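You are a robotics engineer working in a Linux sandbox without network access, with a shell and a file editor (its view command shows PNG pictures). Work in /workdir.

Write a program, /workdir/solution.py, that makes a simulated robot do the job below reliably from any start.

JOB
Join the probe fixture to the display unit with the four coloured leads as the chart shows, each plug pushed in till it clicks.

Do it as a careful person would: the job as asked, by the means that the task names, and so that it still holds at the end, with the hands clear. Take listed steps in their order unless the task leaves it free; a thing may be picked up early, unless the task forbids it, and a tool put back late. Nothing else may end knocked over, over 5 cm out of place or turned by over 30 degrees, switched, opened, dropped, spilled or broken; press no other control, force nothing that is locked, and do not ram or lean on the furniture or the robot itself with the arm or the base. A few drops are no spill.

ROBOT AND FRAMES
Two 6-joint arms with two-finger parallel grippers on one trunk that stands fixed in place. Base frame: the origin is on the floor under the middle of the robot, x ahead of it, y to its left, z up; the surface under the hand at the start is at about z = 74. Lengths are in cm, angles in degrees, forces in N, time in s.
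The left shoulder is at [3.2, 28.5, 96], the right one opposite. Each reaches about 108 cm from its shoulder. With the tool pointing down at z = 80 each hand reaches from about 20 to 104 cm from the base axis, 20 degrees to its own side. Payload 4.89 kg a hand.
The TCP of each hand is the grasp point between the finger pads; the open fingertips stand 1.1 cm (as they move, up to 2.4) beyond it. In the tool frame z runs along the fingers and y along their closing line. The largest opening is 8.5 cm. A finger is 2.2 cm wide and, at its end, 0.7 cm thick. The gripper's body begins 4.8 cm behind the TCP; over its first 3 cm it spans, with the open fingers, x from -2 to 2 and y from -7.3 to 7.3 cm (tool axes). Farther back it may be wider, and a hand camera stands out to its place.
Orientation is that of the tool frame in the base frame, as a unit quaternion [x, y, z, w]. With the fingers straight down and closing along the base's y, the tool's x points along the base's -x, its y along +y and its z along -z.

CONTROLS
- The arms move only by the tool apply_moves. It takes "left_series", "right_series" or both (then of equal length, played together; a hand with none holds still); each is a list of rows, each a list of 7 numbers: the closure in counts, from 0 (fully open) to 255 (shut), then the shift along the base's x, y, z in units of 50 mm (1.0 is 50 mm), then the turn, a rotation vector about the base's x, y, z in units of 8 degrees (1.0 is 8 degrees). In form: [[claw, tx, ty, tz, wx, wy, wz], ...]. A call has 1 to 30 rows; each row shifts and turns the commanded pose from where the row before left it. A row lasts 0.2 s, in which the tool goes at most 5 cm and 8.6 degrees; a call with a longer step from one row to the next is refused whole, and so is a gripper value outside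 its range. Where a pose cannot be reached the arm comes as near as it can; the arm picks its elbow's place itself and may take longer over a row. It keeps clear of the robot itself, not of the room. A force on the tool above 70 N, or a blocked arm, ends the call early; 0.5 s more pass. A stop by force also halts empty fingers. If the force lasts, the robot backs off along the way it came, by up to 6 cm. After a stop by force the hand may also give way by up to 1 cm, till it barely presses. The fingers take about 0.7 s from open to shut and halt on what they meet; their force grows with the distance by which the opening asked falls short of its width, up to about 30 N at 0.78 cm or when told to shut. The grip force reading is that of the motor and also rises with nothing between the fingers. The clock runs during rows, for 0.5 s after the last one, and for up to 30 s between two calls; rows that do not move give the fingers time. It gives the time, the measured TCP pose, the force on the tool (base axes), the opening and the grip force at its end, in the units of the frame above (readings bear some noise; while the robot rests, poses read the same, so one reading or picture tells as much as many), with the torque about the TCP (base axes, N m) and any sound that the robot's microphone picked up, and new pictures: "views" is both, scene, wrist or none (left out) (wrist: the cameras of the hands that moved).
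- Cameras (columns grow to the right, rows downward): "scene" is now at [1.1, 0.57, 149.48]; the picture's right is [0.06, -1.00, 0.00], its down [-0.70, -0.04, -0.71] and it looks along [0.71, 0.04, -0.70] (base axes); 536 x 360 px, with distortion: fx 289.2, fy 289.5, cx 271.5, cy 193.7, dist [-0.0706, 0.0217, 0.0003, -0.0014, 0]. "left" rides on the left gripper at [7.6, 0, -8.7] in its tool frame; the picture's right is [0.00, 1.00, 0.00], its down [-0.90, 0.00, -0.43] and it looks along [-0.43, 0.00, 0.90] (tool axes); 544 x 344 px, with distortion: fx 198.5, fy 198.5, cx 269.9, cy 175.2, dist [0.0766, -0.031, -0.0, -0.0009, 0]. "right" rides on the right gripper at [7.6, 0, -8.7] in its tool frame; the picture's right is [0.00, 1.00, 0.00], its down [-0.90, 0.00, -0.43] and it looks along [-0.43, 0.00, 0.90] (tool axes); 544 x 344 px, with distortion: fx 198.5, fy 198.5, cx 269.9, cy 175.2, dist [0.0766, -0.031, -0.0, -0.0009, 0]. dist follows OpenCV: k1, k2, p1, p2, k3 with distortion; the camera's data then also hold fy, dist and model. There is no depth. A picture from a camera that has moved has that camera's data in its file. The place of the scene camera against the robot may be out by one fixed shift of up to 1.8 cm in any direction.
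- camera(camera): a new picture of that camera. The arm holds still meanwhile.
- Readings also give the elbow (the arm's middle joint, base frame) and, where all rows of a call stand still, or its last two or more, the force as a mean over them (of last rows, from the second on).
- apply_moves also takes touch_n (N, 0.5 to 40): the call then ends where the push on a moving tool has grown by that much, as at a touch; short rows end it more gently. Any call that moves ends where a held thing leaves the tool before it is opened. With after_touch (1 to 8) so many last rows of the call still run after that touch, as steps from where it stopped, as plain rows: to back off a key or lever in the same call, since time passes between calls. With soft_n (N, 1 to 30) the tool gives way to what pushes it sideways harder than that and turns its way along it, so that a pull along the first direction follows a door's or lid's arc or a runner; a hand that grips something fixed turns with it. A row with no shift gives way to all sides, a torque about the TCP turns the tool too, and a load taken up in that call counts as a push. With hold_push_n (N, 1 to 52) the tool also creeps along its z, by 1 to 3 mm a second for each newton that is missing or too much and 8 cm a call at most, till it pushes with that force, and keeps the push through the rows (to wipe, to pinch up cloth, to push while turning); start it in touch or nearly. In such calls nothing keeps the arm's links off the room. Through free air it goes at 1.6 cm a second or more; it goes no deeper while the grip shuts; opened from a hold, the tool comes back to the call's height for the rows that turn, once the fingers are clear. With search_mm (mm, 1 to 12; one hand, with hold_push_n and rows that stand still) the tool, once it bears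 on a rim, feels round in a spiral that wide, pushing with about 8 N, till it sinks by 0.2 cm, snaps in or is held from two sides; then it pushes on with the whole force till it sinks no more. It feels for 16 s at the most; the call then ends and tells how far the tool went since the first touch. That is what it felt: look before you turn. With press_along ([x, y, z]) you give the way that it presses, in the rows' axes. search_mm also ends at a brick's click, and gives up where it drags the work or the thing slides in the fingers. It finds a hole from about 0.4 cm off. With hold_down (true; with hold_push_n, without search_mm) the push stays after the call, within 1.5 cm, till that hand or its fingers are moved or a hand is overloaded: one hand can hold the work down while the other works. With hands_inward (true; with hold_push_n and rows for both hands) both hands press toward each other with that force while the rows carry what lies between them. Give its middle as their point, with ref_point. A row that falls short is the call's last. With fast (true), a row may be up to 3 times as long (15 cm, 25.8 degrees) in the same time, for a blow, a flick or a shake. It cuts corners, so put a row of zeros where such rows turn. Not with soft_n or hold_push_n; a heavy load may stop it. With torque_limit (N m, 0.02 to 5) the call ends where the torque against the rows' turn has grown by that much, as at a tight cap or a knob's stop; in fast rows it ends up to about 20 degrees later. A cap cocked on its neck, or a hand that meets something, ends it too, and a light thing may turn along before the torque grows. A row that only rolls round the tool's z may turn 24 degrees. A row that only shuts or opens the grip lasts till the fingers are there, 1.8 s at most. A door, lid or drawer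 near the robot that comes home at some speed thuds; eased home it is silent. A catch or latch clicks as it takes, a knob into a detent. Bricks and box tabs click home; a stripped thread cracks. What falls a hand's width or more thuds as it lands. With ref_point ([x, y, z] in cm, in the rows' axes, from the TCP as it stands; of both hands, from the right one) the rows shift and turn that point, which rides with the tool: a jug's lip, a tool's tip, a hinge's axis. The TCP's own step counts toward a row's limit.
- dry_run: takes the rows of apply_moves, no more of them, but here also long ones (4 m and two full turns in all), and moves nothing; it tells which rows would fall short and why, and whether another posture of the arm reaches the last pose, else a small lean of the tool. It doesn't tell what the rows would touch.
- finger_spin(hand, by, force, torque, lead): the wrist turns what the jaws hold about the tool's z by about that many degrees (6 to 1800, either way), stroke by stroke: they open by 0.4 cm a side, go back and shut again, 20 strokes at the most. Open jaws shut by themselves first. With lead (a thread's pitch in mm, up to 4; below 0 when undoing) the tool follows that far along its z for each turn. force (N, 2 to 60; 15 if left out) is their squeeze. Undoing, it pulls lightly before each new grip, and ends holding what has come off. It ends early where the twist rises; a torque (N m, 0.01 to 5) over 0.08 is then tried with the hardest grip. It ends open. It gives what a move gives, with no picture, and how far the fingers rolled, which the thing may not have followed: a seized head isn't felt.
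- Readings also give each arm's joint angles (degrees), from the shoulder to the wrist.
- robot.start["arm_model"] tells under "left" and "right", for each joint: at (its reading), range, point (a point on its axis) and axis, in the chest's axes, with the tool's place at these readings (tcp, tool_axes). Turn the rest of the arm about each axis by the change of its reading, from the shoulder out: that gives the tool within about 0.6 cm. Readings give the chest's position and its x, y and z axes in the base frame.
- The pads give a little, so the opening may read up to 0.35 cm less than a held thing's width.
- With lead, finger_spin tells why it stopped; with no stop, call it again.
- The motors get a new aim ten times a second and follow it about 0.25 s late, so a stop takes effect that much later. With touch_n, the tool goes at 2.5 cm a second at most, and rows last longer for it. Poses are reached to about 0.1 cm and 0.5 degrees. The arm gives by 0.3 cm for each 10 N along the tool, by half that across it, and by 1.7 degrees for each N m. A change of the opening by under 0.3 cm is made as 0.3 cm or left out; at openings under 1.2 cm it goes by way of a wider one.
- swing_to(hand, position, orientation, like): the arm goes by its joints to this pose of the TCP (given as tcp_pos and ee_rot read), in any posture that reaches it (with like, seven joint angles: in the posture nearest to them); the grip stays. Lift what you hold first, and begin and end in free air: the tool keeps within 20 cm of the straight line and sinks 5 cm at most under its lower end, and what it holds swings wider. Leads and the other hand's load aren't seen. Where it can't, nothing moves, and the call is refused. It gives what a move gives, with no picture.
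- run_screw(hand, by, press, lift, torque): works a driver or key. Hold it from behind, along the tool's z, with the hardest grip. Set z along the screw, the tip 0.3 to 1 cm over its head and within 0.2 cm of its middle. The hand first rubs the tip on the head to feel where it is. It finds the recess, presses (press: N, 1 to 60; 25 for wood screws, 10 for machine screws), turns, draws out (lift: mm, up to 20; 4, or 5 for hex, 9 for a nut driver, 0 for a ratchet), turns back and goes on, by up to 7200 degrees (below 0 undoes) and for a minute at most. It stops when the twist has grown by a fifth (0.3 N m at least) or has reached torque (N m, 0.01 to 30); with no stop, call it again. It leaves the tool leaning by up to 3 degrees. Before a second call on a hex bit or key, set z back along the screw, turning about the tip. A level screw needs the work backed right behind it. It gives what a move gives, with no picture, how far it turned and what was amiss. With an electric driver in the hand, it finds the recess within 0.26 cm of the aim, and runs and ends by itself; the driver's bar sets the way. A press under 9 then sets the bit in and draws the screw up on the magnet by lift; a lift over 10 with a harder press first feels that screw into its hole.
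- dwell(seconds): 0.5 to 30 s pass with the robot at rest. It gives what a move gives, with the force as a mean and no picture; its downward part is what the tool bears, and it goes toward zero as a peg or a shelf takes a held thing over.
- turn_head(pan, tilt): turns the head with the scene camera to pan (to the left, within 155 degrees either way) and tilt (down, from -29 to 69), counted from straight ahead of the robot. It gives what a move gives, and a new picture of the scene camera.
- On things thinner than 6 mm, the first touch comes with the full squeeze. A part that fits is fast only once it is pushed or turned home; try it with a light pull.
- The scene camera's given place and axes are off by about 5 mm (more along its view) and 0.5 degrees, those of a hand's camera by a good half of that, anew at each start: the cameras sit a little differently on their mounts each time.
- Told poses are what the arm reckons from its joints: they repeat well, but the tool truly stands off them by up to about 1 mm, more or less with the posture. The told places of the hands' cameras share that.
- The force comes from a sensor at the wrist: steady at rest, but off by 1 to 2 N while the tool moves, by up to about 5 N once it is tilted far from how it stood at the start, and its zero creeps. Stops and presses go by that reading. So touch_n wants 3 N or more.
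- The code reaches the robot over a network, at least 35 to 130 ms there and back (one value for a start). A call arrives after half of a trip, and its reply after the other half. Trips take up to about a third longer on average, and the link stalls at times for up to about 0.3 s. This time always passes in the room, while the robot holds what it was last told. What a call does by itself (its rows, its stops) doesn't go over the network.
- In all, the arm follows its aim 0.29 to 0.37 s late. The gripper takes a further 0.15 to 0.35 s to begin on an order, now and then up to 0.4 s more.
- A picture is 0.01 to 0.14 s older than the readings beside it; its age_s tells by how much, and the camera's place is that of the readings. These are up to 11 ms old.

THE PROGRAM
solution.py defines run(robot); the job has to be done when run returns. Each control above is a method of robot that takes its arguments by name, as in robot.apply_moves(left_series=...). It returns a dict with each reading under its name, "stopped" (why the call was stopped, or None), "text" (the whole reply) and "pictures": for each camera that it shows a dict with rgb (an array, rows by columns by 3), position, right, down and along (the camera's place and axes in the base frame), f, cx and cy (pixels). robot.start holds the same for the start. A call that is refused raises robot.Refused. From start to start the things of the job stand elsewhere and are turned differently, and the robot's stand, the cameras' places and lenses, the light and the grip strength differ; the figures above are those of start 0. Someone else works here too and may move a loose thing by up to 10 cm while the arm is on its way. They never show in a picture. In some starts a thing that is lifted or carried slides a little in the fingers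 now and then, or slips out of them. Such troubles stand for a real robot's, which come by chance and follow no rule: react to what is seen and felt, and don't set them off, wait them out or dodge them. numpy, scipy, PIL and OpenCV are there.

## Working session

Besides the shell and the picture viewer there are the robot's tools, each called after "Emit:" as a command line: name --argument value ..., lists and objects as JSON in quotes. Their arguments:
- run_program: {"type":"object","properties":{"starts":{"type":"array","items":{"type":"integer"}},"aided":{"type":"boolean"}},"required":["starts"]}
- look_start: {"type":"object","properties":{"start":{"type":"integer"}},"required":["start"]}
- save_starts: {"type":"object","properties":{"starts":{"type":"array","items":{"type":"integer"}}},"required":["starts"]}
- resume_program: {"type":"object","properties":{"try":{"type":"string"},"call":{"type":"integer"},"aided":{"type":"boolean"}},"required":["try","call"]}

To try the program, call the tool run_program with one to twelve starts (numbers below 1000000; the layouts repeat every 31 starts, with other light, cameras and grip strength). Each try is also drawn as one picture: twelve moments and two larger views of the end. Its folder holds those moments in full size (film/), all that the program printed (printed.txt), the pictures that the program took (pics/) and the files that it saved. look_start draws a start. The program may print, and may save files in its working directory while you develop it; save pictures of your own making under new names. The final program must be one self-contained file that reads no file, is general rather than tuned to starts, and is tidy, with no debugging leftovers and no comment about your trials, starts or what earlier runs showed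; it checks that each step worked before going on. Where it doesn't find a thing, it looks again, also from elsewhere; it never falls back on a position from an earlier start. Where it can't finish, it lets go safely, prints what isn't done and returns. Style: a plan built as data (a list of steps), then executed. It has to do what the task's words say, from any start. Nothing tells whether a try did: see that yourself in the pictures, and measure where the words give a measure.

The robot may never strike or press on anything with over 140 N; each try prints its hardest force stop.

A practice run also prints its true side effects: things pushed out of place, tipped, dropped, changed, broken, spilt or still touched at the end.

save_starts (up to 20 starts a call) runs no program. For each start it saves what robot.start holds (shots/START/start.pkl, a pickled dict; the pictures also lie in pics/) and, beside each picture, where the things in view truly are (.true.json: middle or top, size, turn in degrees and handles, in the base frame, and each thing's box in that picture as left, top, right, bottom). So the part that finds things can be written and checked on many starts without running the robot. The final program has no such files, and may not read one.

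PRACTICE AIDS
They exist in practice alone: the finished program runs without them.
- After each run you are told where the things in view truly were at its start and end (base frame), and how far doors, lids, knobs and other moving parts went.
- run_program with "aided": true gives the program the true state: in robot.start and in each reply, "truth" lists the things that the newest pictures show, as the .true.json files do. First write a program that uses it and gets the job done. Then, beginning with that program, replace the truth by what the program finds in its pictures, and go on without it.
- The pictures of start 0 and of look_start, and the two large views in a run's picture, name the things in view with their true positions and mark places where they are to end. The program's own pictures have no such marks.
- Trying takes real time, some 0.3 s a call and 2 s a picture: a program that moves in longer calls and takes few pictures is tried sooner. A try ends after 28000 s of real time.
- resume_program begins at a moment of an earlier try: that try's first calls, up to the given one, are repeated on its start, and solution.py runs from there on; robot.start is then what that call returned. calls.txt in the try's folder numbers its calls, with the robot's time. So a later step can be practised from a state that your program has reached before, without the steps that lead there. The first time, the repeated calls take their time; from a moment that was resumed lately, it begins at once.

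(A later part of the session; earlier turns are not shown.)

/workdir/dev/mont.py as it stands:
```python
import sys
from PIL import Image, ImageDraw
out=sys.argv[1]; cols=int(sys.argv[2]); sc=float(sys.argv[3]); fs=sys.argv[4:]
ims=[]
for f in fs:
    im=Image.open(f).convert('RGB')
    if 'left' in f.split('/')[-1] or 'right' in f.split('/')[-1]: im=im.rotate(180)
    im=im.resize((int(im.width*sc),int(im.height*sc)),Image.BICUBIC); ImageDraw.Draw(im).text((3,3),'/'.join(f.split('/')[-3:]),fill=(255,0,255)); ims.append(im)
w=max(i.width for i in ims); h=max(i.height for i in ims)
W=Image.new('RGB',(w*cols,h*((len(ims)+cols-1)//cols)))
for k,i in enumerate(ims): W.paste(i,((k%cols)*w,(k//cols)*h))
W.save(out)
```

Emit:
run_program --starts '[150,151,152,142,125,124,126,127,128,129]'

```text
start 150: the program ran to its end; ended at 458 s after 274 calls; force stops 0; side effects: none; picture: runs/025_start150/film.png
truly, at the start (base frame, cm): red lead middle [63.8, -5.0, 74.3]; red plug middle [63.8, 24.6, 74.7], turned -3.0 degrees; red plug middle [64.4, -34.5, 74.7], turned 1.0 degrees; yellow lead middle [65.8, 12.0, 74.4]; yellow plug middle [68.7, 40.9, 74.7], turned 2.0 degrees; yellow plug middle [59.0, -16.3, 74.7], turned 173.0 degrees; blue lead middle [73.7, 6.4, 74.3]; blue plug middle [74.0, 35.9, 74.7], turned 180.0 degrees; blue plug middle [74.0, -23.2, 74.7], turned 0.0 degrees; green lead middle [59.1, 2.9, 74.3]; green plug middle [61.4, 32.4, 74.7], turned 175.0 degrees; green plug middle [56.8, -26.5, 74.7], turned -4.0 degrees
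truly, at the end (base frame, cm): red lead middle [67.2, 3.6, 75.8]; red plug middle [80.8, 20.8, 78.0], turned -4.0 degrees; red plug middle [80.7, -5.4, 78.0], turned 127.0 degrees; yellow lead middle [67.0, 3.7, 75.9]; yellow plug middle [81.6, 16.3, 78.0], turned 99.0 degrees; yellow plug middle [80.6, -0.8, 78.0], turned 93.0 degrees; blue lead middle [67.6, -1.2, 75.6]; blue plug middle [82.3, 11.7, 78.0], turned 99.0 degrees; blue plug middle [80.9, -14.5, 78.0], turned 94.0 degrees; green lead middle [66.8, -2.0, 75.8]; green plug middle [83.1, 7.2, 78.0], turned 93.0 degrees; green plug middle [80.8, -9.9, 78.0], turned 98.0 degrees; display unit middle [88.7, -7.5, 83.2], turned -89.0 degrees
All four leads are plugged in as the chart shows.

start 151: the program ran to its end; ended at 434 s after 270 calls; force stops 0; side effects: none; picture: runs/025_start151/film.png
truly, at the start (base frame, cm): red lead middle [60.5, -18.6, 74.3]; red plug middle [56.5, 10.7, 74.7], turned 8.0 degrees; red plug middle [64.5, -47.9, 74.7], turned 8.0 degrees; yellow lead middle [46.6, -8.3, 74.3]; yellow plug middle [47.1, 21.2, 74.7], turned 0.0 degrees; yellow plug middle [46.3, -37.8, 74.7], turned -1.0 degrees; blue lead middle [62.4, -1.1, 74.4]; blue plug middle [61.9, 28.4, 74.7], turned -178.0 degrees; blue plug middle [63.7, -30.6, 74.7], turned 3.0 degrees; green lead middle [61.2, -3.9, 74.3]; green plug middle [54.8, 24.9, 74.7], turned -168.0 degrees; green plug middle [67.7, -32.7, 74.7], turned 13.0 degrees
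truly, at the end (base frame, cm): red lead middle [58.0, -3.3, 75.6]; red plug middle [72.1, 14.5, 78.0], turned -41.0 degrees; red plug middle [70.6, -15.3, 78.0], turned -125.0 degrees; yellow lead middle [56.6, 0.0, 75.8]; yellow plug middle [72.3, 10.0, 78.0], turned -57.0 degrees; yellow plug middle [70.5, -10.6, 77.9], turned 164.0 degrees; blue lead middle [58.4, -8.1, 75.5]; blue plug middle [72.6, 5.4, 78.0], turned 91.0 degrees; blue plug middle [70.6, -24.4, 78.0], turned 92.0 degrees; green lead middle [56.9, -9.7, 75.6]; green plug middle [72.9, 0.8, 78.0], turned -85.0 degrees; green plug middle [70.6, -19.8, 78.0], turned -92.0 degrees; display unit middle [78.5, -17.5, 83.2], turned -90.0 degrees
All four leads are plugged in as the chart shows.

start 152: the program ran to its end; ended at 626 s after 363 calls; force stops 0; side effects: none; picture: runs/025_start152/film.png
truly, at the start (base frame, cm): red lead middle [66.9, 8.7, 74.3]; red plug middle [71.1, 37.9, 74.7], turned -8.0 degrees; red plug middle [62.6, -20.5, 74.7], turned -8.0 degrees; yellow lead middle [57.5, 3.7, 74.4]; yellow plug middle [62.7, 32.7, 74.7], turned 169.0 degrees; yellow plug middle [50.8, -24.8, 74.7], turned -16.0 degrees; blue lead middle [69.0, -13.2, 74.3]; blue plug middle [74.0, 16.0, 74.7], turned 171.0 degrees; blue plug middle [64.6, -42.4, 74.7], turned -9.0 degrees; green lead middle [53.6, -4.5, 74.3]; green plug middle [55.4, 24.9, 74.7], turned 175.0 degrees; green plug middle [53.9, -33.8, 74.7], turned -8.0 degrees
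truly, at the end (base frame, cm): red lead middle [66.1, 0.9, 75.8]; red plug middle [80.3, 15.5, 78.0], turned -73.0 degrees; red plug middle [75.6, -10.3, 78.0], turned -86.0 degrees; yellow lead middle [66.7, -0.9, 76.6]; yellow plug middle [81.6, 11.1, 78.0], turned 106.0 degrees; yellow plug middle [75.6, -5.7, 78.0], turned 91.0 degrees; blue lead middle [66.1, -8.7, 75.7]; blue plug middle [82.9, 6.7, 78.0], turned 105.0 degrees; blue plug middle [75.7, -19.5, 78.0], turned 92.0 degrees; green lead middle [71.0, -8.2, 77.1]; green plug middle [84.2, 2.2, 78.0], turned -72.0 degrees; green plug middle [75.6, -14.9, 78.0], turned 105.0 degrees; wiring chart middle [82.7, -44.9, 87.3], turned -91.0 degrees; display unit middle [83.6, -12.5, 83.2], turned -89.0 degrees
join red: the red plug has slid in the fingers
All four leads are plugged in as the chart shows.

start 142: the program ran to its end; ended at 510 s after 293 calls; force stops 0; side effects: none; picture: runs/025_start142/film.png
truly, at the start (base frame, cm): red lead middle [73.0, 3.7, 74.3]; red plug middle [74.4, 33.2, 74.7], turned -2.0 degrees; red plug middle [71.7, -25.7, 74.7], turned 2.0 degrees; yellow lead middle [55.5, -2.3, 74.3]; yellow plug middle [49.8, 26.7, 74.7], turned 12.0 degrees; yellow plug middle [61.5, -31.3, 74.7], turned 11.0 degrees; blue lead middle [72.3, -8.1, 74.4]; blue plug middle [70.1, 21.3, 74.7], turned -176.0 degrees; blue plug middle [74.7, -37.5, 74.7], turned 4.0 degrees; green lead middle [58.9, 9.7, 74.4]; green plug middle [60.7, 39.2, 74.7], turned -4.0 degrees; green plug middle [56.4, -19.7, 74.7], turned 174.0 degrees; display unit middle [83.5, -12.5, 83.2], turned -90.0 degrees
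truly, at the end (base frame, cm): red lead middle [65.7, -2.4, 76.0]; red plug middle [76.5, 13.5, 78.0], turned -13.0 degrees; red plug middle [75.6, -10.3, 78.0], turned -94.0 degrees; yellow lead middle [63.4, -3.3, 76.0]; yellow plug middle [79.0, 9.6, 78.0], turned -42.0 degrees; yellow plug middle [75.5, -5.6, 78.0], turned -152.0 degrees; blue lead middle [66.7, -7.6, 75.7]; blue plug middle [81.4, 5.8, 78.0], turned 122.0 degrees; blue plug middle [75.6, -19.5, 78.0], turned 92.0 degrees; green lead middle [65.1, -6.5, 75.9]; green plug middle [83.9, 1.8, 78.0], turned -58.0 degrees; green plug middle [75.6, -14.9, 78.0], turned -91.0 degrees; display unit middle [83.5, -12.5, 83.2], turned -90.0 degrees
All four leads are plugged in as the chart shows.

start 125: the program ran to its end; ended at 491 s after 287 calls; force stops 0; side effects: none; picture: runs/025_start125/film.png
truly, at the start (base frame, cm): red lead middle [77.6, 7.0, 74.3]; red plug middle [80.8, 36.3, 74.7], turned -6.0 degrees; red plug middle [74.5, -22.4, 74.7], turned -6.0 degrees; yellow lead middle [65.1, 17.7, 74.6]; yellow plug middle [71.6, 46.3, 74.7], turned 164.0 degrees; yellow plug middle [59.9, -11.4, 74.7], turned -15.0 degrees; blue lead middle [81.2, 20.9, 74.3]; blue plug middle [83.8, 50.3, 74.7], turned 175.0 degrees; blue plug middle [79.2, -8.6, 74.7], turned -4.0 degrees; green lead middle [67.3, 8.1, 74.3]; green plug middle [67.4, 37.3, 74.7], turned -2.0 degrees; green plug middle [65.5, -21.2, 74.7], turned 179.0 degrees
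truly, at the end (base frame, cm): red lead middle [74.1, 11.3, 75.7]; red plug middle [88.7, 28.1, 78.0], turned -56.0 degrees; red plug middle [85.6, 4.8, 78.0], turned 92.0 degrees; yellow lead middle [73.4, 14.6, 75.7]; yellow plug middle [90.7, 24.0, 78.0], turned 114.0 degrees; yellow plug middle [85.6, 9.4, 78.0], turned 93.0 degrees; blue lead middle [75.4, 6.3, 75.5]; blue plug middle [92.8, 19.9, 78.0], turned 112.0 degrees; blue plug middle [85.6, -4.4, 78.0], turned 92.0 degrees; green lead middle [75.5, 7.2, 75.9]; green plug middle [94.8, 15.7, 78.0], turned -62.0 degrees; green plug middle [85.6, 0.2, 78.0], turned 92.0 degrees; display unit middle [93.5, 2.5, 83.2], turned -90.0 degrees; wiring chart middle [95.8, -31.5, 87.3], turned -100.0 degrees
All four leads are plugged in as the chart shows.

start 124: the program ran to its end; ended at 579 s after 366 calls; force stops 0; side effects: none; picture: runs/025_start124/film.png
truly, at the start (base frame, cm): red lead middle [72.3, -10.7, 74.4]; red plug middle [78.6, 18.1, 74.7], turned -15.0 degrees; red plug middle [66.0, -39.6, 74.7], turned 168.0 degrees; yellow lead middle [64.3, 12.4, 74.5]; yellow plug middle [64.5, 41.6, 74.7], turned 176.0 degrees; yellow plug middle [65.6, -17.0, 74.7], turned -2.0 degrees; blue lead middle [75.7, 0.2, 74.3]; blue plug middle [80.5, 29.2, 74.7], turned 168.0 degrees; blue plug middle [71.4, -29.0, 74.7], turned -9.0 degrees; green lead middle [65.1, 5.2, 74.3]; green plug middle [70.6, 33.9, 74.7], turned 170.0 degrees; green plug middle [59.2, -23.5, 74.7], turned 171.0 degrees
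truly, at the end (base frame, cm): red lead middle [65.8, -0.8, 75.9]; red plug middle [80.5, 17.6, 78.0], turned -79.0 degrees; red plug middle [75.6, -10.3, 78.0], turned 97.0 degrees; yellow lead middle [64.5, -0.5, 75.8]; yellow plug middle [81.2, 13.0, 78.0], turned 96.0 degrees; yellow plug middle [75.5, -5.7, 78.0], turned 93.0 degrees; blue lead middle [64.9, -5.6, 75.5]; blue plug middle [81.8, 8.5, 77.9], turned 95.0 degrees; blue plug middle [75.7, -19.5, 78.0], turned 92.0 degrees; green lead middle [64.8, -4.6, 75.8]; green plug middle [82.5, 3.9, 78.0], turned -81.0 degrees; green plug middle [75.6, -14.9, 78.0], turned -91.0 degrees; display unit middle [83.6, -12.5, 83.2], turned -89.0 degrees
All four leads are plugged in as the chart shows.

start 126: the program ran to its end; ended at 434 s after 254 calls; force stops 0; side effects: none; picture: runs/025_start126/film.png
truly, at the start (base frame, cm): red lead middle [79.5, 23.3, 74.3]; red plug middle [79.3, 52.9, 74.7], turned 1.0 degrees; red plug middle [79.8, -6.2, 74.7], turned 1.0 degrees; yellow lead middle [61.1, 19.0, 74.3]; yellow plug middle [62.3, 48.6, 74.7], turned -2.0 degrees; yellow plug middle [60.2, -10.5, 74.7], turned -2.0 degrees; blue lead middle [73.1, 6.2, 74.3]; blue plug middle [70.0, 35.6, 74.7], turned -173.0 degrees; blue plug middle [76.9, -23.1, 74.7], turned 7.0 degrees; green lead middle [64.9, 9.3, 74.3]; green plug middle [63.8, 38.9, 74.7], turned -178.0 degrees; green plug middle [66.1, -20.2, 74.7], turned 3.0 degrees
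truly, at the end (base frame, cm): red lead middle [69.2, 13.1, 75.8]; red plug middle [79.3, 30.8, 78.0], turned -66.0 degrees; red plug middle [85.7, 4.7, 78.0], turned 109.0 degrees; yellow lead middle [67.8, 15.4, 76.1]; yellow plug middle [79.9, 26.2, 78.0], turned 96.0 degrees; yellow plug middle [85.6, 9.3, 77.9], turned 94.0 degrees; blue lead middle [69.3, 8.2, 75.6]; blue plug middle [80.6, 21.7, 78.0], turned 96.0 degrees; blue plug middle [85.8, -4.5, 78.0], turned 93.0 degrees; green lead middle [68.8, 5.8, 75.8]; green plug middle [81.3, 17.1, 78.0], turned 17.0 degrees; green plug middle [85.7, 0.1, 78.0], turned -128.0 degrees
All four leads are plugged in as the chart shows.

start 127: the program ran to its end; ended at 490 s after 282 calls; force stops 0; side effects: none; picture: runs/025_start127/film.png
truly, at the start (base frame, cm): red lead middle [77.1, 18.3, 74.3]; red plug middle [77.2, 47.8, 74.7], turned 0.0 degrees; red plug middle [77.0, -11.3, 74.7], turned 0.0 degrees; yellow lead middle [63.8, 23.8, 74.3]; yellow plug middle [64.2, 53.2, 74.7], turned 0.0 degrees; yellow plug middle [66.0, -4.7, 74.8], turned -149.0 degrees; blue lead middle [74.8, 4.9, 74.3]; blue plug middle [73.8, 34.4, 74.7], turned -177.0 degrees; blue plug middle [76.5, -24.7, 74.7], turned 3.0 degrees; green lead middle [62.8, 1.8, 74.4]; green plug middle [61.8, 30.5, 74.7], turned -18.0 degrees; green plug middle [66.4, -27.4, 74.7], turned -174.0 degrees
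truly, at the end (base frame, cm): red lead middle [66.5, 5.9, 75.7]; red plug middle [77.8, 24.6, 78.0], turned -65.0 degrees; red plug middle [80.7, -0.3, 78.0], turned -90.0 degrees; yellow lead middle [65.7, 7.6, 75.9]; yellow plug middle [79.6, 20.4, 78.0], turned -44.0 degrees; yellow plug middle [80.6, 4.3, 78.0], turned -92.0 degrees; blue lead middle [67.1, 2.9, 75.6]; blue plug middle [81.4, 16.2, 78.0], turned 112.0 degrees; blue plug middle [80.7, -9.5, 78.0], turned 93.0 degrees; green lead middle [67.4, -0.4, 75.8]; green plug middle [83.2, 11.9, 78.0], turned -65.0 degrees; green plug middle [80.7, -4.9, 78.0], turned -91.0 degrees; display unit middle [88.6, -2.5, 83.2], turned -90.0 degrees
All four leads are plugged in as the chart shows.

start 128: the program ran to its end; ended at 407 s after 260 calls; force stops 0; side effects: none; picture: runs/025_start128/film.png
truly, at the start (base frame, cm): red lead middle [66.9, -0.9, 74.4]; red plug middle [68.3, 28.6, 74.7], turned -2.0 degrees; red plug middle [65.5, -30.4, 75.2], turned -91.0 degrees; yellow lead middle [62.3, -9.8, 74.3]; yellow plug middle [57.3, 19.2, 74.7], turned -172.0 degrees; yellow plug middle [68.0, -38.6, 74.7], turned 10.0 degrees; blue lead middle [73.4, -5.4, 74.3]; blue plug middle [73.3, 24.1, 74.7], turned -179.0 degrees; blue plug middle [74.1, -35.0, 74.7], turned 1.0 degrees; green lead middle [64.3, 5.5, 74.5]; green plug middle [64.1, 34.7, 74.7], turned -2.0 degrees; green plug middle [61.2, -23.7, 74.7], turned 175.0 degrees
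truly, at the end (base frame, cm): red lead middle [66.0, 2.2, 75.7]; red plug middle [78.1, 18.8, 77.9], turned 78.0 degrees; red plug middle [80.6, -10.3, 78.0], turned 92.0 degrees; yellow lead middle [64.9, 1.3, 75.7]; yellow plug middle [77.4, 14.2, 78.0], turned -95.0 degrees; yellow plug middle [80.6, -5.7, 78.0], turned 93.0 degrees; blue lead middle [65.6, -3.0, 75.6]; blue plug middle [76.8, 9.7, 78.0], turned 79.0 degrees; blue plug middle [80.7, -19.5, 78.0], turned 93.0 degrees; green lead middle [64.6, -1.5, 75.8]; green plug middle [76.1, 5.2, 78.0], turned -96.0 degrees; green plug middle [80.6, -14.9, 77.9], turned -93.0 degrees
All four leads are plugged in as the chart shows.

start 129: the program ran to its end; ended at 488 s after 282 calls; force stops 0; side effects: none; picture: runs/025_start129/film.png
truly, at the start (base frame, cm): red lead middle [71.2, 12.2, 74.3]; red plug middle [67.6, 41.6, 74.7], turned 8.0 degrees; red plug middle [74.8, -17.1, 74.7], turned 3.0 degrees; yellow lead middle [69.1, -5.8, 74.3]; yellow plug middle [64.3, 23.4, 74.7], turned 127.0 degrees; yellow plug middle [74.3, -34.9, 74.7], turned 10.0 degrees; blue lead middle [73.4, 0.6, 74.4]; blue plug middle [76.4, 29.8, 74.7], turned 175.0 degrees; blue plug middle [70.1, -28.5, 74.7], turned -2.0 degrees; green lead middle [63.2, 5.6, 74.3]; green plug middle [63.5, 35.1, 74.7], turned 179.0 degrees; green plug middle [63.0, -24.0, 74.7], turned 0.0 degrees
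truly, at the end (base frame, cm): red lead middle [71.4, 5.5, 75.7]; red plug middle [88.8, 21.5, 78.0], turned 56.0 degrees; red plug middle [80.6, -5.3, 78.0], turned -137.0 degrees; yellow lead middle [71.2, 5.2, 75.6]; yellow plug middle [89.2, 16.9, 78.0], turned -73.0 degrees; yellow plug middle [80.6, -0.7, 78.0], turned 93.0 degrees; blue lead middle [71.6, 2.0, 75.9]; blue plug middle [89.6, 12.3, 78.0], turned 95.0 degrees; blue plug middle [80.7, -14.5, 78.0], turned 91.0 degrees; green lead middle [70.6, 0.4, 75.9]; green plug middle [90.1, 7.7, 78.0], turned -84.0 degrees; green plug middle [80.7, -9.9, 78.0], turned -90.0 degrees; display unit middle [88.6, -7.5, 83.2], turned -89.0 degrees
All four leads are plugged in as the chart shows.
```

```bash
cd /workdir; cat > dev/ends.sh <<'EOF'
cd /workdir; out=$1; shift; fs=""
for d in "$@"; do fs="$fs $(ls $d/pics/*_right.png | tail -1)"; done
python dev/mont.py $out 4 0.85 $fs
EOF
sh dev/ends.sh v/e25.png runs/025_start*; for d in runs/025_start*; do echo $d $(grep -c . $d/calls.txt) $(head -3 $d/calls.txt | tr '\n' ' '); done
```

```text
runs/025_start124 366 1 2.2 s apply_moves 2 2.3 s camera 3 3.1 s dry_run
runs/025_start125 287 1 2.9 s apply_moves 2 3.0 s camera 3 3.8 s dry_run
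runs/025_start126 254 1 2.7 s apply_moves 2 2.8 s camera 3 3.7 s dry_run
runs/025_start127 282 1 2.3 s apply_moves 2 2.4 s camera 3 3.2 s dry_run
runs/025_start128 260 1 2.5 s apply_moves 2 2.5 s camera 3 3.4 s dry_run
runs/025_start129 282 1 2.4 s apply_moves 2 2.5 s camera 3 3.4 s dry_run
runs/025_start142 293 1 2.3 s apply_moves 2 2.4 s camera 3 3.2 s dry_run
runs/025_start150 274 1 2.4 s apply_moves 2 2.4 s camera 3 3.4 s dry_run
runs/025_start151 270 1 2.3 s apply_moves 2 2.4 s camera 3 3.1 s dry_run
runs/025_start152 363 1 2.6 s apply_moves 2 2.7 s camera 3 3.6 s dry_run
```

View /workdir/v/e25.png

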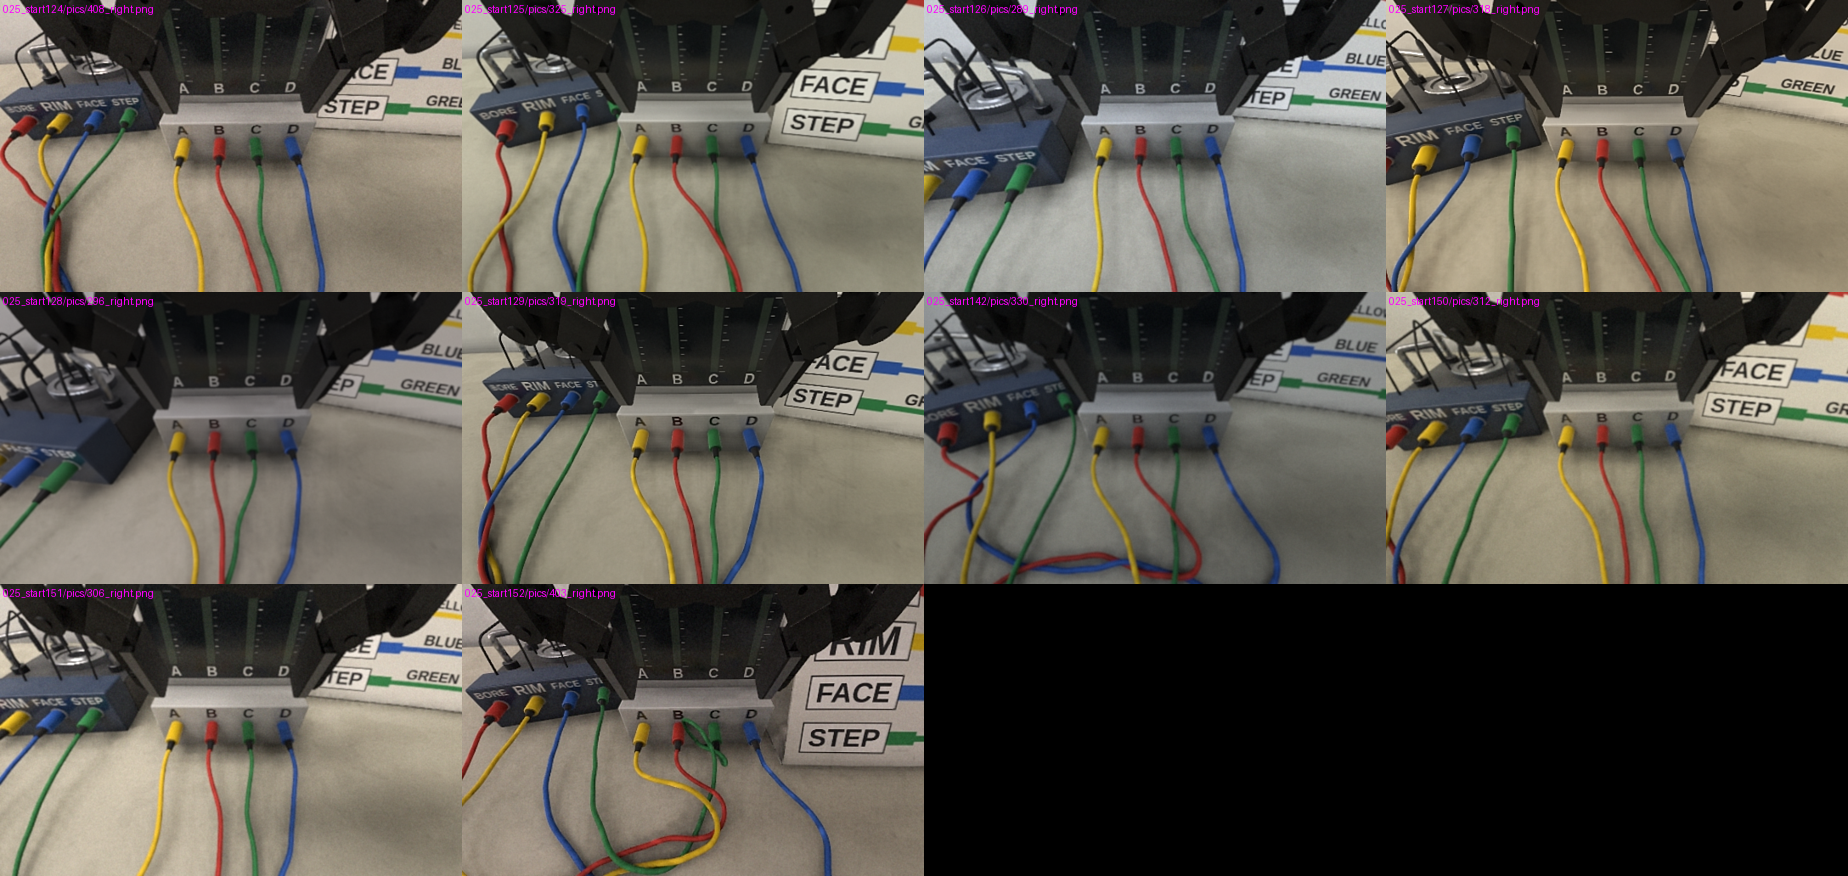

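Emit:
run_program --starts '[130,131,132,133,134,135,136,137,138,139,140]'

```text
start 130: the program ran to its end; ended at 462 s after 270 calls; force stops 0; side effects: none; picture: runs/026_start130/film.png
truly, at the start (base frame, cm): red lead middle [65.6, -7.1, 74.3]; red plug middle [68.8, 22.2, 74.7], turned -6.0 degrees; red plug middle [62.4, -36.5, 74.7], turned -6.0 degrees; yellow lead middle [50.7, -0.8, 74.3]; yellow plug middle [48.7, 28.7, 74.7], turned 4.0 degrees; yellow plug middle [52.9, -30.2, 74.7], turned 4.0 degrees; blue lead middle [76.0, 16.5, 74.3]; blue plug middle [82.3, 45.3, 74.7], turned 168.0 degrees; blue plug middle [70.4, -12.6, 74.7], turned -12.0 degrees; green lead middle [56.6, 10.9, 74.3]; green plug middle [57.7, 40.4, 74.7], turned 177.0 degrees; green plug middle [55.5, -18.6, 74.7], turned -2.0 degrees
truly, at the end (base frame, cm): red lead middle [63.9, 2.6, 75.7]; red plug middle [78.5, 19.8, 78.0], turned -45.0 degrees; red plug middle [75.6, -5.3, 78.0], turned 120.0 degrees; yellow lead middle [62.6, 8.0, 75.7]; yellow plug middle [79.4, 15.2, 78.0], turned -60.0 degrees; yellow plug middle [75.6, -0.7, 78.0], turned 98.0 degrees; blue lead middle [63.7, -1.1, 75.7]; blue plug middle [80.3, 10.7, 78.0], turned 99.0 degrees; blue plug middle [75.7, -14.5, 78.0], turned 93.0 degrees; green lead middle [63.3, -0.7, 75.8]; green plug middle [81.1, 6.2, 78.0], turned -75.0 degrees; green plug middle [75.6, -9.9, 78.0], turned 94.0 degrees; display unit middle [83.6, -7.5, 83.2], turned -89.0 degrees
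All four leads are plugged in as the chart shows.

start 131: the program ran to its end; ended at 442 s after 269 calls; force stops 0; side effects: none; picture: runs/026_start131/film.png
truly, at the start (base frame, cm): red lead middle [69.2, -12.3, 74.3]; red plug middle [69.8, 17.2, 74.7], turned -1.0 degrees; red plug middle [68.7, -41.9, 74.7], turned -1.0 degrees; yellow lead middle [63.6, 7.1, 74.3]; yellow plug middle [63.4, 36.7, 74.7], turned -180.0 degrees; yellow plug middle [64.2, -22.4, 74.7], turned -1.0 degrees; blue lead middle [78.0, -2.1, 74.3]; blue plug middle [82.9, 27.0, 74.7], turned 171.0 degrees; blue plug middle [73.7, -31.3, 74.7], turned -9.0 degrees; green lead middle [64.7, -2.4, 74.6]; green plug middle [66.3, 27.0, 74.7], turned -172.0 degrees; green plug middle [61.0, -31.8, 74.7], turned -6.0 degrees
truly, at the end (base frame, cm): red lead middle [70.0, 0.1, 75.6]; red plug middle [81.4, 17.9, 78.0], turned -81.0 degrees; red plug middle [85.6, -10.3, 78.0], turned -117.0 degrees; yellow lead middle [69.8, -0.9, 75.7]; yellow plug middle [81.8, 13.4, 78.0], turned -39.0 degrees; yellow plug middle [85.5, -5.7, 78.0], turned 101.0 degrees; blue lead middle [71.0, -3.6, 75.5]; blue plug middle [82.2, 8.8, 78.0], turned 95.0 degrees; blue plug middle [85.7, -19.5, 78.0], turned 92.0 degrees; green lead middle [69.4, -6.1, 76.0]; green plug middle [82.6, 4.2, 78.0], turned 95.0 degrees; green plug middle [85.6, -14.9, 77.9], turned 91.0 degrees
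All four leads are plugged in as the chart shows.

start 132: the program ran to its end; ended at 447 s after 269 calls; force stops 0; side effects: none; picture: runs/026_start132/film.png
truly, at the start (base frame, cm): red lead middle [59.8, -6.0, 74.3]; red plug middle [55.1, 23.1, 74.7], turned 9.0 degrees; red plug middle [64.5, -35.1, 74.7], turned 10.0 degrees; yellow lead middle [48.9, -2.8, 74.3]; yellow plug middle [44.9, 26.5, 74.7], turned 8.0 degrees; yellow plug middle [53.0, -32.0, 74.7], turned 8.0 degrees; blue lead middle [67.4, 8.2, 74.3]; blue plug middle [71.2, 37.3, 74.7], turned 172.0 degrees; blue plug middle [71.1, -20.1, 74.7], turned 26.0 degrees; green lead middle [50.2, 10.1, 74.3]; green plug middle [47.3, 39.5, 74.7], turned -175.0 degrees; green plug middle [53.3, -19.3, 74.7], turned 6.0 degrees; display unit middle [78.5, -7.5, 83.2], turned -90.0 degrees
truly, at the end (base frame, cm): red lead middle [60.1, 9.9, 75.5]; red plug middle [76.4, 24.7, 78.0], turned -85.0 degrees; red plug middle [70.6, -5.2, 78.0], turned 158.0 degrees; yellow lead middle [58.6, 11.7, 75.7]; yellow plug middle [75.5, 20.2, 78.0], turned -99.0 degrees; yellow plug middle [70.5, -0.6, 78.0], turned 94.0 degrees; blue lead middle [59.5, 2.5, 75.5]; blue plug middle [74.6, 15.6, 78.0], turned 77.0 degrees; blue plug middle [70.6, -14.4, 78.0], turned 92.0 degrees; green lead middle [57.6, 1.9, 75.7]; green plug middle [73.7, 11.1, 78.0], turned 51.0 degrees; green plug middle [70.6, -9.8, 78.0], turned -106.0 degrees; display unit middle [78.5, -7.5, 83.2], turned -90.0 degrees
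All four leads are plugged in as the chart shows.

start 133: the program ran to its end; ended at 529 s after 298 calls; force stops 0; side effects: none; picture: runs/026_start133/film.png
truly, at the start (base frame, cm): red lead middle [66.1, -4.1, 74.4]; red plug middle [76.2, 23.0, 74.7], turned -36.0 degrees; red plug middle [61.4, -33.1, 74.7], turned 173.0 degrees; yellow lead middle [58.8, 6.9, 74.3]; yellow plug middle [59.0, 36.5, 74.7], turned 0.0 degrees; yellow plug middle [58.7, -22.6, 74.7], turned 0.0 degrees; blue lead middle [78.2, 8.9, 74.3]; blue plug middle [79.5, 38.4, 74.7], turned 178.0 degrees; blue plug middle [77.6, -20.7, 74.7], turned -2.0 degrees; green lead middle [69.3, 12.8, 74.3]; green plug middle [68.6, 42.3, 74.7], turned 2.0 degrees; green plug middle [70.0, -16.8, 74.7], turned 2.0 degrees
truly, at the end (base frame, cm): red lead middle [68.3, 2.7, 75.8]; red plug middle [77.9, 20.9, 78.0], turned 102.0 degrees; red plug middle [85.6, -5.3, 78.0], turned 92.0 degrees; yellow lead middle [67.4, 5.4, 75.8]; yellow plug middle [79.0, 16.4, 78.0], turned 93.0 degrees; yellow plug middle [85.6, -0.7, 78.0], turned 103.0 degrees; blue lead middle [69.1, -1.7, 75.5]; blue plug middle [80.1, 12.0, 78.0], turned 104.0 degrees; blue plug middle [85.7, -14.5, 78.0], turned 93.0 degrees; green lead middle [68.8, -3.8, 75.6]; green plug middle [81.3, 7.5, 78.0], turned -75.0 degrees; green plug middle [85.6, -9.9, 78.0], turned -91.0 degrees
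All four leads are plugged in as the chart shows.

start 134: the program ran to its end; ended at 499 s after 297 calls; force stops 0; side effects: none; picture: runs/026_start134/film.png
truly, at the start (base frame, cm): red lead middle [77.9, 6.1, 74.3]; red plug middle [78.8, 35.7, 74.7], turned -1.0 degrees; red plug middle [77.0, -23.4, 74.7], turned -1.0 degrees; yellow lead middle [61.2, 10.0, 74.3]; yellow plug middle [67.8, 38.8, 74.7], turned -12.0 degrees; yellow plug middle [54.9, -18.9, 74.7], turned -12.0 degrees; blue lead middle [70.7, -3.6, 74.3]; blue plug middle [73.6, 25.8, 74.7], turned 175.0 degrees; blue plug middle [68.4, -33.1, 74.7], turned -5.0 degrees; green lead middle [65.6, -13.6, 74.4]; green plug middle [60.3, 15.5, 74.7], turned -170.0 degrees; green plug middle [71.3, -42.6, 74.7], turned 10.0 degrees
truly, at the end (base frame, cm): red lead middle [66.3, -0.1, 75.6]; red plug middle [77.2, 18.2, 78.0], turned -70.0 degrees; red plug middle [80.6, -10.3, 78.0], turned -86.0 degrees; yellow lead middle [64.2, 3.2, 75.8]; yellow plug middle [77.6, 13.6, 78.0], turned -85.0 degrees; yellow plug middle [80.6, -5.7, 78.0], turned -90.0 degrees; blue lead middle [66.2, -3.3, 75.6]; blue plug middle [78.1, 9.1, 78.0], turned -86.0 degrees; blue plug middle [80.7, -19.5, 78.0], turned -92.0 degrees; green lead middle [64.8, -6.3, 75.6]; green plug middle [78.5, 4.5, 78.0], turned 94.0 degrees; green plug middle [80.7, -14.9, 78.0], turned 92.0 degrees
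All four leads are plugged in as the chart shows.

start 135: the program ran to its end; ended at 1920 s after 4163 calls; force stops 0; side effects: none; picture: runs/026_start135/film.png
truly, at the start (base frame, cm): red lead middle [79.3, 13.1, 74.3]; red plug middle [74.7, 42.3, 74.7], turned 9.0 degrees; red plug middle [83.9, -16.1, 74.7], turned 10.0 degrees; yellow lead middle [64.8, -4.0, 74.3]; yellow plug middle [63.3, 25.1, 74.7], turned -3.0 degrees; yellow plug middle [62.5, -32.7, 74.7], turned -22.0 degrees; blue lead middle [73.4, -5.9, 74.3]; blue plug middle [65.4, 21.2, 74.7], turned 38.0 degrees; blue plug middle [72.5, -35.1, 74.7], turned 176.0 degrees; green lead middle [60.7, -12.8, 74.3]; green plug middle [59.1, 16.6, 74.7], turned -174.0 degrees; green plug middle [65.2, -41.6, 74.7], turned 7.0 degrees
truly, at the end (base frame, cm): red lead middle [79.3, 13.1, 74.3]; red plug middle [74.7, 42.3, 74.7], turned 10.0 degrees; red plug middle [83.9, -16.1, 74.7], turned 9.0 degrees; yellow lead middle [69.1, -2.0, 75.9]; yellow plug middle [81.9, 9.9, 78.0], turned 102.0 degrees; yellow plug middle [85.6, -5.7, 78.0], turned 93.0 degrees; blue lead middle [70.2, -8.5, 75.4]; blue plug middle [83.0, 5.4, 78.0], turned -74.0 degrees; blue plug middle [85.9, -19.5, 78.0], turned -92.0 degrees; green lead middle [70.1, -9.4, 75.7]; green plug middle [84.1, 1.0, 78.0], turned -73.0 degrees; green plug middle [85.8, -14.9, 78.0], turned 93.0 degrees
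join red: the red lead is not plugged in
join red: the red lead is not plugged in
join red: the red lead is not plugged in
join red: the red lead is not plugged in
join red: the red lead is not plugged in
join red: the red lead is not plugged in
join red: the red lead is not plugged in
join red: the red lead is not plugged in
join red: the red lead is not plugged in
join red: the red lead is not plugged in
join red: the red lead is not plugged in
join red: the red lead is not plugged in
join red: the red lead is not plugged in
join red: the red lead is not plugged in
Not plugged in: red plug of the fixture, red plug of the display

start 136: the program ran to its end; ended at 458 s after 269 calls; force stops 0; side effects: none; picture: runs/026_start136/film.png
truly, at the start (base frame, cm): red lead middle [78.2, 21.2, 74.3]; red plug middle [73.4, 50.4, 74.7], turned 9.0 degrees; red plug middle [82.8, -7.9, 74.7], turned -173.0 degrees; yellow lead middle [60.5, 6.7, 74.3]; yellow plug middle [62.1, 36.2, 74.7], turned -2.0 degrees; yellow plug middle [59.2, -22.8, 74.7], turned -3.0 degrees; blue lead middle [76.1, 1.0, 74.4]; blue plug middle [78.8, 30.4, 74.7], turned 178.0 degrees; blue plug middle [74.2, -28.5, 74.7], turned -4.0 degrees; green lead middle [68.5, 9.7, 74.3]; green plug middle [69.2, 39.3, 74.7], turned 178.0 degrees; green plug middle [67.8, -19.8, 74.7], turned -1.0 degrees
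truly, at the end (base frame, cm): red lead middle [75.8, 11.0, 75.5]; red plug middle [91.9, 26.8, 78.0], turned 93.0 degrees; red plug middle [85.6, -0.3, 78.0], turned 91.0 degrees; yellow lead middle [74.2, 14.8, 75.6]; yellow plug middle [92.2, 22.2, 78.0], turned 13.0 degrees; yellow plug middle [85.5, 4.4, 78.0], turned 177.0 degrees; blue lead middle [75.2, 4.7, 75.8]; blue plug middle [92.5, 17.6, 78.0], turned 91.0 degrees; blue plug middle [85.6, -9.4, 78.0], turned 92.0 degrees; green lead middle [74.2, 4.7, 75.8]; green plug middle [92.8, 13.0, 78.0], turned -83.0 degrees; green plug middle [85.6, -4.8, 78.0], turned 155.0 degrees; display unit middle [93.6, -2.5, 83.2], turned -90.0 degrees
All four leads are plugged in as the chart shows.

start 137: the program ran to its end; ended at 491 s after 291 calls; force stops 0; side effects: none; picture: runs/026_start137/film.png
truly, at the start (base frame, cm): red lead middle [66.3, -0.8, 74.3]; red plug middle [64.4, 28.7, 74.7], turned 4.0 degrees; red plug middle [68.1, -30.2, 74.7], turned 4.0 degrees; yellow lead middle [55.7, 22.1, 74.4]; yellow plug middle [61.3, 51.0, 74.7], turned 173.0 degrees; yellow plug middle [49.8, -6.3, 74.7], turned -5.0 degrees; blue lead middle [66.8, 8.6, 74.5]; blue plug middle [66.2, 38.1, 74.7], turned -178.0 degrees; blue plug middle [68.7, -20.8, 74.7], turned 2.0 degrees; green lead middle [55.1, 9.9, 74.3]; green plug middle [54.2, 39.2, 74.7], turned -10.0 degrees; green plug middle [55.8, -19.6, 74.7], turned -179.0 degrees
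truly, at the end (base frame, cm): red lead middle [64.2, 4.8, 75.8]; red plug middle [77.0, 23.5, 78.0], turned 123.0 degrees; red plug middle [75.6, -0.4, 78.0], turned 92.0 degrees; yellow lead middle [63.4, 7.8, 75.8]; yellow plug middle [79.6, 19.7, 78.0], turned 124.0 degrees; yellow plug middle [75.6, 4.3, 78.0], turned 89.0 degrees; blue lead middle [64.9, 1.9, 75.8]; blue plug middle [82.2, 15.9, 78.0], turned 123.0 degrees; blue plug middle [75.7, -9.5, 78.0], turned 92.0 degrees; green lead middle [65.9, 1.8, 75.9]; green plug middle [84.7, 12.1, 78.0], turned -56.0 degrees; green plug middle [75.7, -4.9, 78.0], turned -90.0 degrees; display unit middle [83.6, -2.5, 83.2], turned -89.0 degrees
All four leads are plugged in as the chart shows.

start 138: the program ran to its end; ended at 467 s after 275 calls; force stops 0; side effects: none; picture: runs/026_start138/film.png
truly, at the start (base frame, cm): red lead middle [73.6, 15.9, 74.3]; red plug middle [78.7, 44.8, 74.7], turned -16.0 degrees; red plug middle [71.5, -13.6, 74.7], turned 177.0 degrees; yellow lead middle [65.0, 6.6, 74.3]; yellow plug middle [62.7, 36.1, 74.7], turned 5.0 degrees; yellow plug middle [67.6, -22.8, 74.7], turned 5.0 degrees; blue lead middle [81.7, 15.7, 74.3]; blue plug middle [81.8, 45.2, 74.7], turned -180.0 degrees; blue plug middle [82.3, -13.9, 74.7], turned 0.0 degrees; green lead middle [71.5, 25.7, 74.3]; green plug middle [76.0, 54.9, 74.7], turned 171.0 degrees; green plug middle [67.2, -3.6, 74.7], turned -6.0 degrees
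truly, at the end (base frame, cm): red lead middle [71.5, 14.0, 75.8]; red plug middle [84.3, 31.9, 78.0], turned -68.0 degrees; red plug middle [85.6, 4.8, 78.0], turned -90.0 degrees; yellow lead middle [71.1, 14.8, 75.9]; yellow plug middle [85.9, 27.6, 78.0], turned -42.0 degrees; yellow plug middle [85.6, 9.4, 78.0], turned 168.0 degrees; blue lead middle [72.5, 8.9, 75.7]; blue plug middle [87.6, 23.3, 78.0], turned 110.0 degrees; blue plug middle [85.7, -4.4, 78.0], turned 92.0 degrees; green lead middle [72.5, 10.4, 75.9]; green plug middle [89.2, 19.0, 78.0], turned 110.0 degrees; green plug middle [85.7, 0.2, 78.0], turned 91.0 degrees; display unit middle [93.6, 2.5, 83.2], turned -90.0 degrees
All four leads are plugged in as the chart shows.

start 139: the program ran to its end; ended at 463 s after 290 calls; force stops 0; side effects: none; picture: runs/026_start139/film.png
truly, at the start (base frame, cm): red lead middle [67.4, -5.3, 74.3]; red plug middle [71.8, 24.0, 74.7], turned -8.0 degrees; red plug middle [62.9, -34.5, 74.7], turned -8.0 degrees; yellow lead middle [56.2, -10.6, 74.6]; yellow plug middle [56.6, 18.8, 74.7], turned -170.0 degrees; yellow plug middle [55.9, -39.9, 74.7], turned 7.0 degrees; blue lead middle [73.4, 9.5, 74.3]; blue plug middle [75.5, 39.0, 74.7], turned 176.0 degrees; blue plug middle [71.9, -20.0, 74.7], turned -3.0 degrees; green lead middle [54.5, 3.3, 74.5]; green plug middle [51.2, 32.6, 74.7], turned -176.0 degrees; green plug middle [58.4, -25.9, 74.7], turned -3.0 degrees
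truly, at the end (base frame, cm): red lead middle [60.7, 0.2, 75.6]; red plug middle [74.4, 15.2, 78.0], turned -55.0 degrees; red plug middle [75.6, -10.3, 78.0], turned 99.0 degrees; yellow lead middle [60.0, 1.0, 76.3]; yellow plug middle [74.8, 10.6, 78.0], turned 95.0 degrees; yellow plug middle [75.5, -5.7, 78.0], turned 90.0 degrees; blue lead middle [61.4, -5.2, 75.6]; blue plug middle [75.2, 6.1, 78.0], turned 93.0 degrees; blue plug middle [75.6, -19.5, 78.0], turned 92.0 degrees; green lead middle [60.8, -9.4, 75.9]; green plug middle [75.6, 1.5, 78.0], turned 92.0 degrees; green plug middle [75.6, -14.9, 78.0], turned 92.0 degrees; display unit middle [83.5, -12.5, 83.2], turned -90.0 degrees
All four leads are plugged in as the chart shows.

start 140: the program ran to its end; ended at 420 s after 258 calls; force stops 0; side effects: none; picture: runs/026_start140/film.png
truly, at the start (base frame, cm): red lead middle [57.7, 1.8, 74.4]; red plug middle [62.5, 30.8, 74.7], turned -4.0 degrees; red plug middle [52.6, -27.3, 74.7], turned 170.0 degrees; yellow lead middle [51.2, 14.5, 74.3]; yellow plug middle [53.3, 43.9, 74.7], turned -4.0 degrees; yellow plug middle [49.3, -15.0, 74.7], turned -4.0 degrees; blue lead middle [64.2, 5.8, 74.4]; blue plug middle [67.3, 35.0, 74.7], turned 176.0 degrees; blue plug middle [62.6, -23.3, 74.7], turned 3.0 degrees; green lead middle [61.3, 16.6, 74.3]; green plug middle [57.1, 45.7, 74.7], turned 1.0 degrees; green plug middle [64.6, -12.6, 74.7], turned 0.0 degrees
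truly, at the end (base frame, cm): red lead middle [64.3, 15.7, 75.6]; red plug middle [80.1, 30.0, 78.0], turned -94.0 degrees; red plug middle [75.7, -0.3, 78.0], turned -91.0 degrees; yellow lead middle [62.9, 15.9, 75.9]; yellow plug middle [79.6, 25.4, 78.0], turned 77.0 degrees; yellow plug middle [75.6, 4.3, 78.0], turned 94.0 degrees; blue lead middle [63.8, 7.5, 75.9]; blue plug middle [79.0, 20.8, 78.0], turned 82.0 degrees; blue plug middle [75.8, -9.5, 78.0], turned 93.0 degrees; green lead middle [62.9, 6.5, 75.7]; green plug middle [78.5, 16.3, 78.0], turned -84.0 degrees; green plug middle [75.7, -4.9, 78.0], turned 105.0 degrees; display unit middle [83.7, -2.5, 83.2], turned -89.0 degrees
All four leads are plugged in as the chart shows.
```

```bash
cd /workdir; diff -q solution.py dev/master.py; ls runs/026_start135 runs/026_start135/film; ls runs/026_start135/pics/*.png | wc -l; sed -n 195,300p runs/026_start135/calls.txt | awk '{printf "%s:%s ", $1, $4}'; ls -d runs/*start11 runs/*start42 2>/dev/null
```

```text
runs/026_start135:
calls.txt
film
film.png
pics
printed.txt
solution.py

runs/026_start135/film:
00_0s.png
01_71s.png
02_128s.png
03_238s.png
04_452s.png
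05_692s.png
06_813s.png
07_1056s.png
08_1357s.png
09_1672s.png
10_1795s.png
11_1920s.png
500
195:dry_run 196:dry_run 197:dry_run 198:dry_run 199:dry_run 200:dry_run 201:dry_run 202:dry_run 203:dry_run 204:dry_run 205:dry_run 206:dry_run 207:dry_run 208:dry_run 209:dry_run 210:dry_run 211:apply_moves 212:apply_moves 213:camera 214:camera 215:dry_run 216:dry_run 217:apply_moves 218:camera 219:dry_run 220:apply_moves 221:apply_moves 222:camera 223:dry_run 224:dry_run 225:dry_run 226:dry_run 227:dry_run 228:dry_run 229:dry_run 230:dry_run 231:dry_run 232:dry_run 233:dry_run 234:dry_run 235:dry_run 236:dry_run 237:dry_run 238:dry_run 239:dry_run 240:dry_run 241:dry_run 242:dry_run 243:dry_run 244:dry_run 245:dry_run 246:dry_run 247:dry_run 248:dry_run 249:dry_run 250:dry_run 251:dry_run 252:dry_run 253:dry_run 254:dry_run 255:dry_run 256:dry_run 257:dry_run 258:apply_moves 259:camera 260:camera 261:dry_run 262:dry_run 263:apply_moves 264:camera 265:dry_run 266:apply_moves 267:apply_moves 268:camera 269:dry_run 270:dry_run 271:dry_run 272:dry_run 273:dry_run 274:dry_run 275:dry_run 276:dry_run 277:dry_run 278:dry_run 279:dry_run 280:dry_run 281:dry_run 282:dry_run 283:dry_run 284:dry_run 285:dry_run 286:dry_run 287:dry_run 288:dry_run 289:dry_run 290:dry_run 291:dry_run 292:dry_run 293:dry_run 294:dry_run 295:dry_run 296:dry_run 297:dry_run 298:apply_moves 299:camera 300:camera runs/009_start11
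runs/015_start11
```

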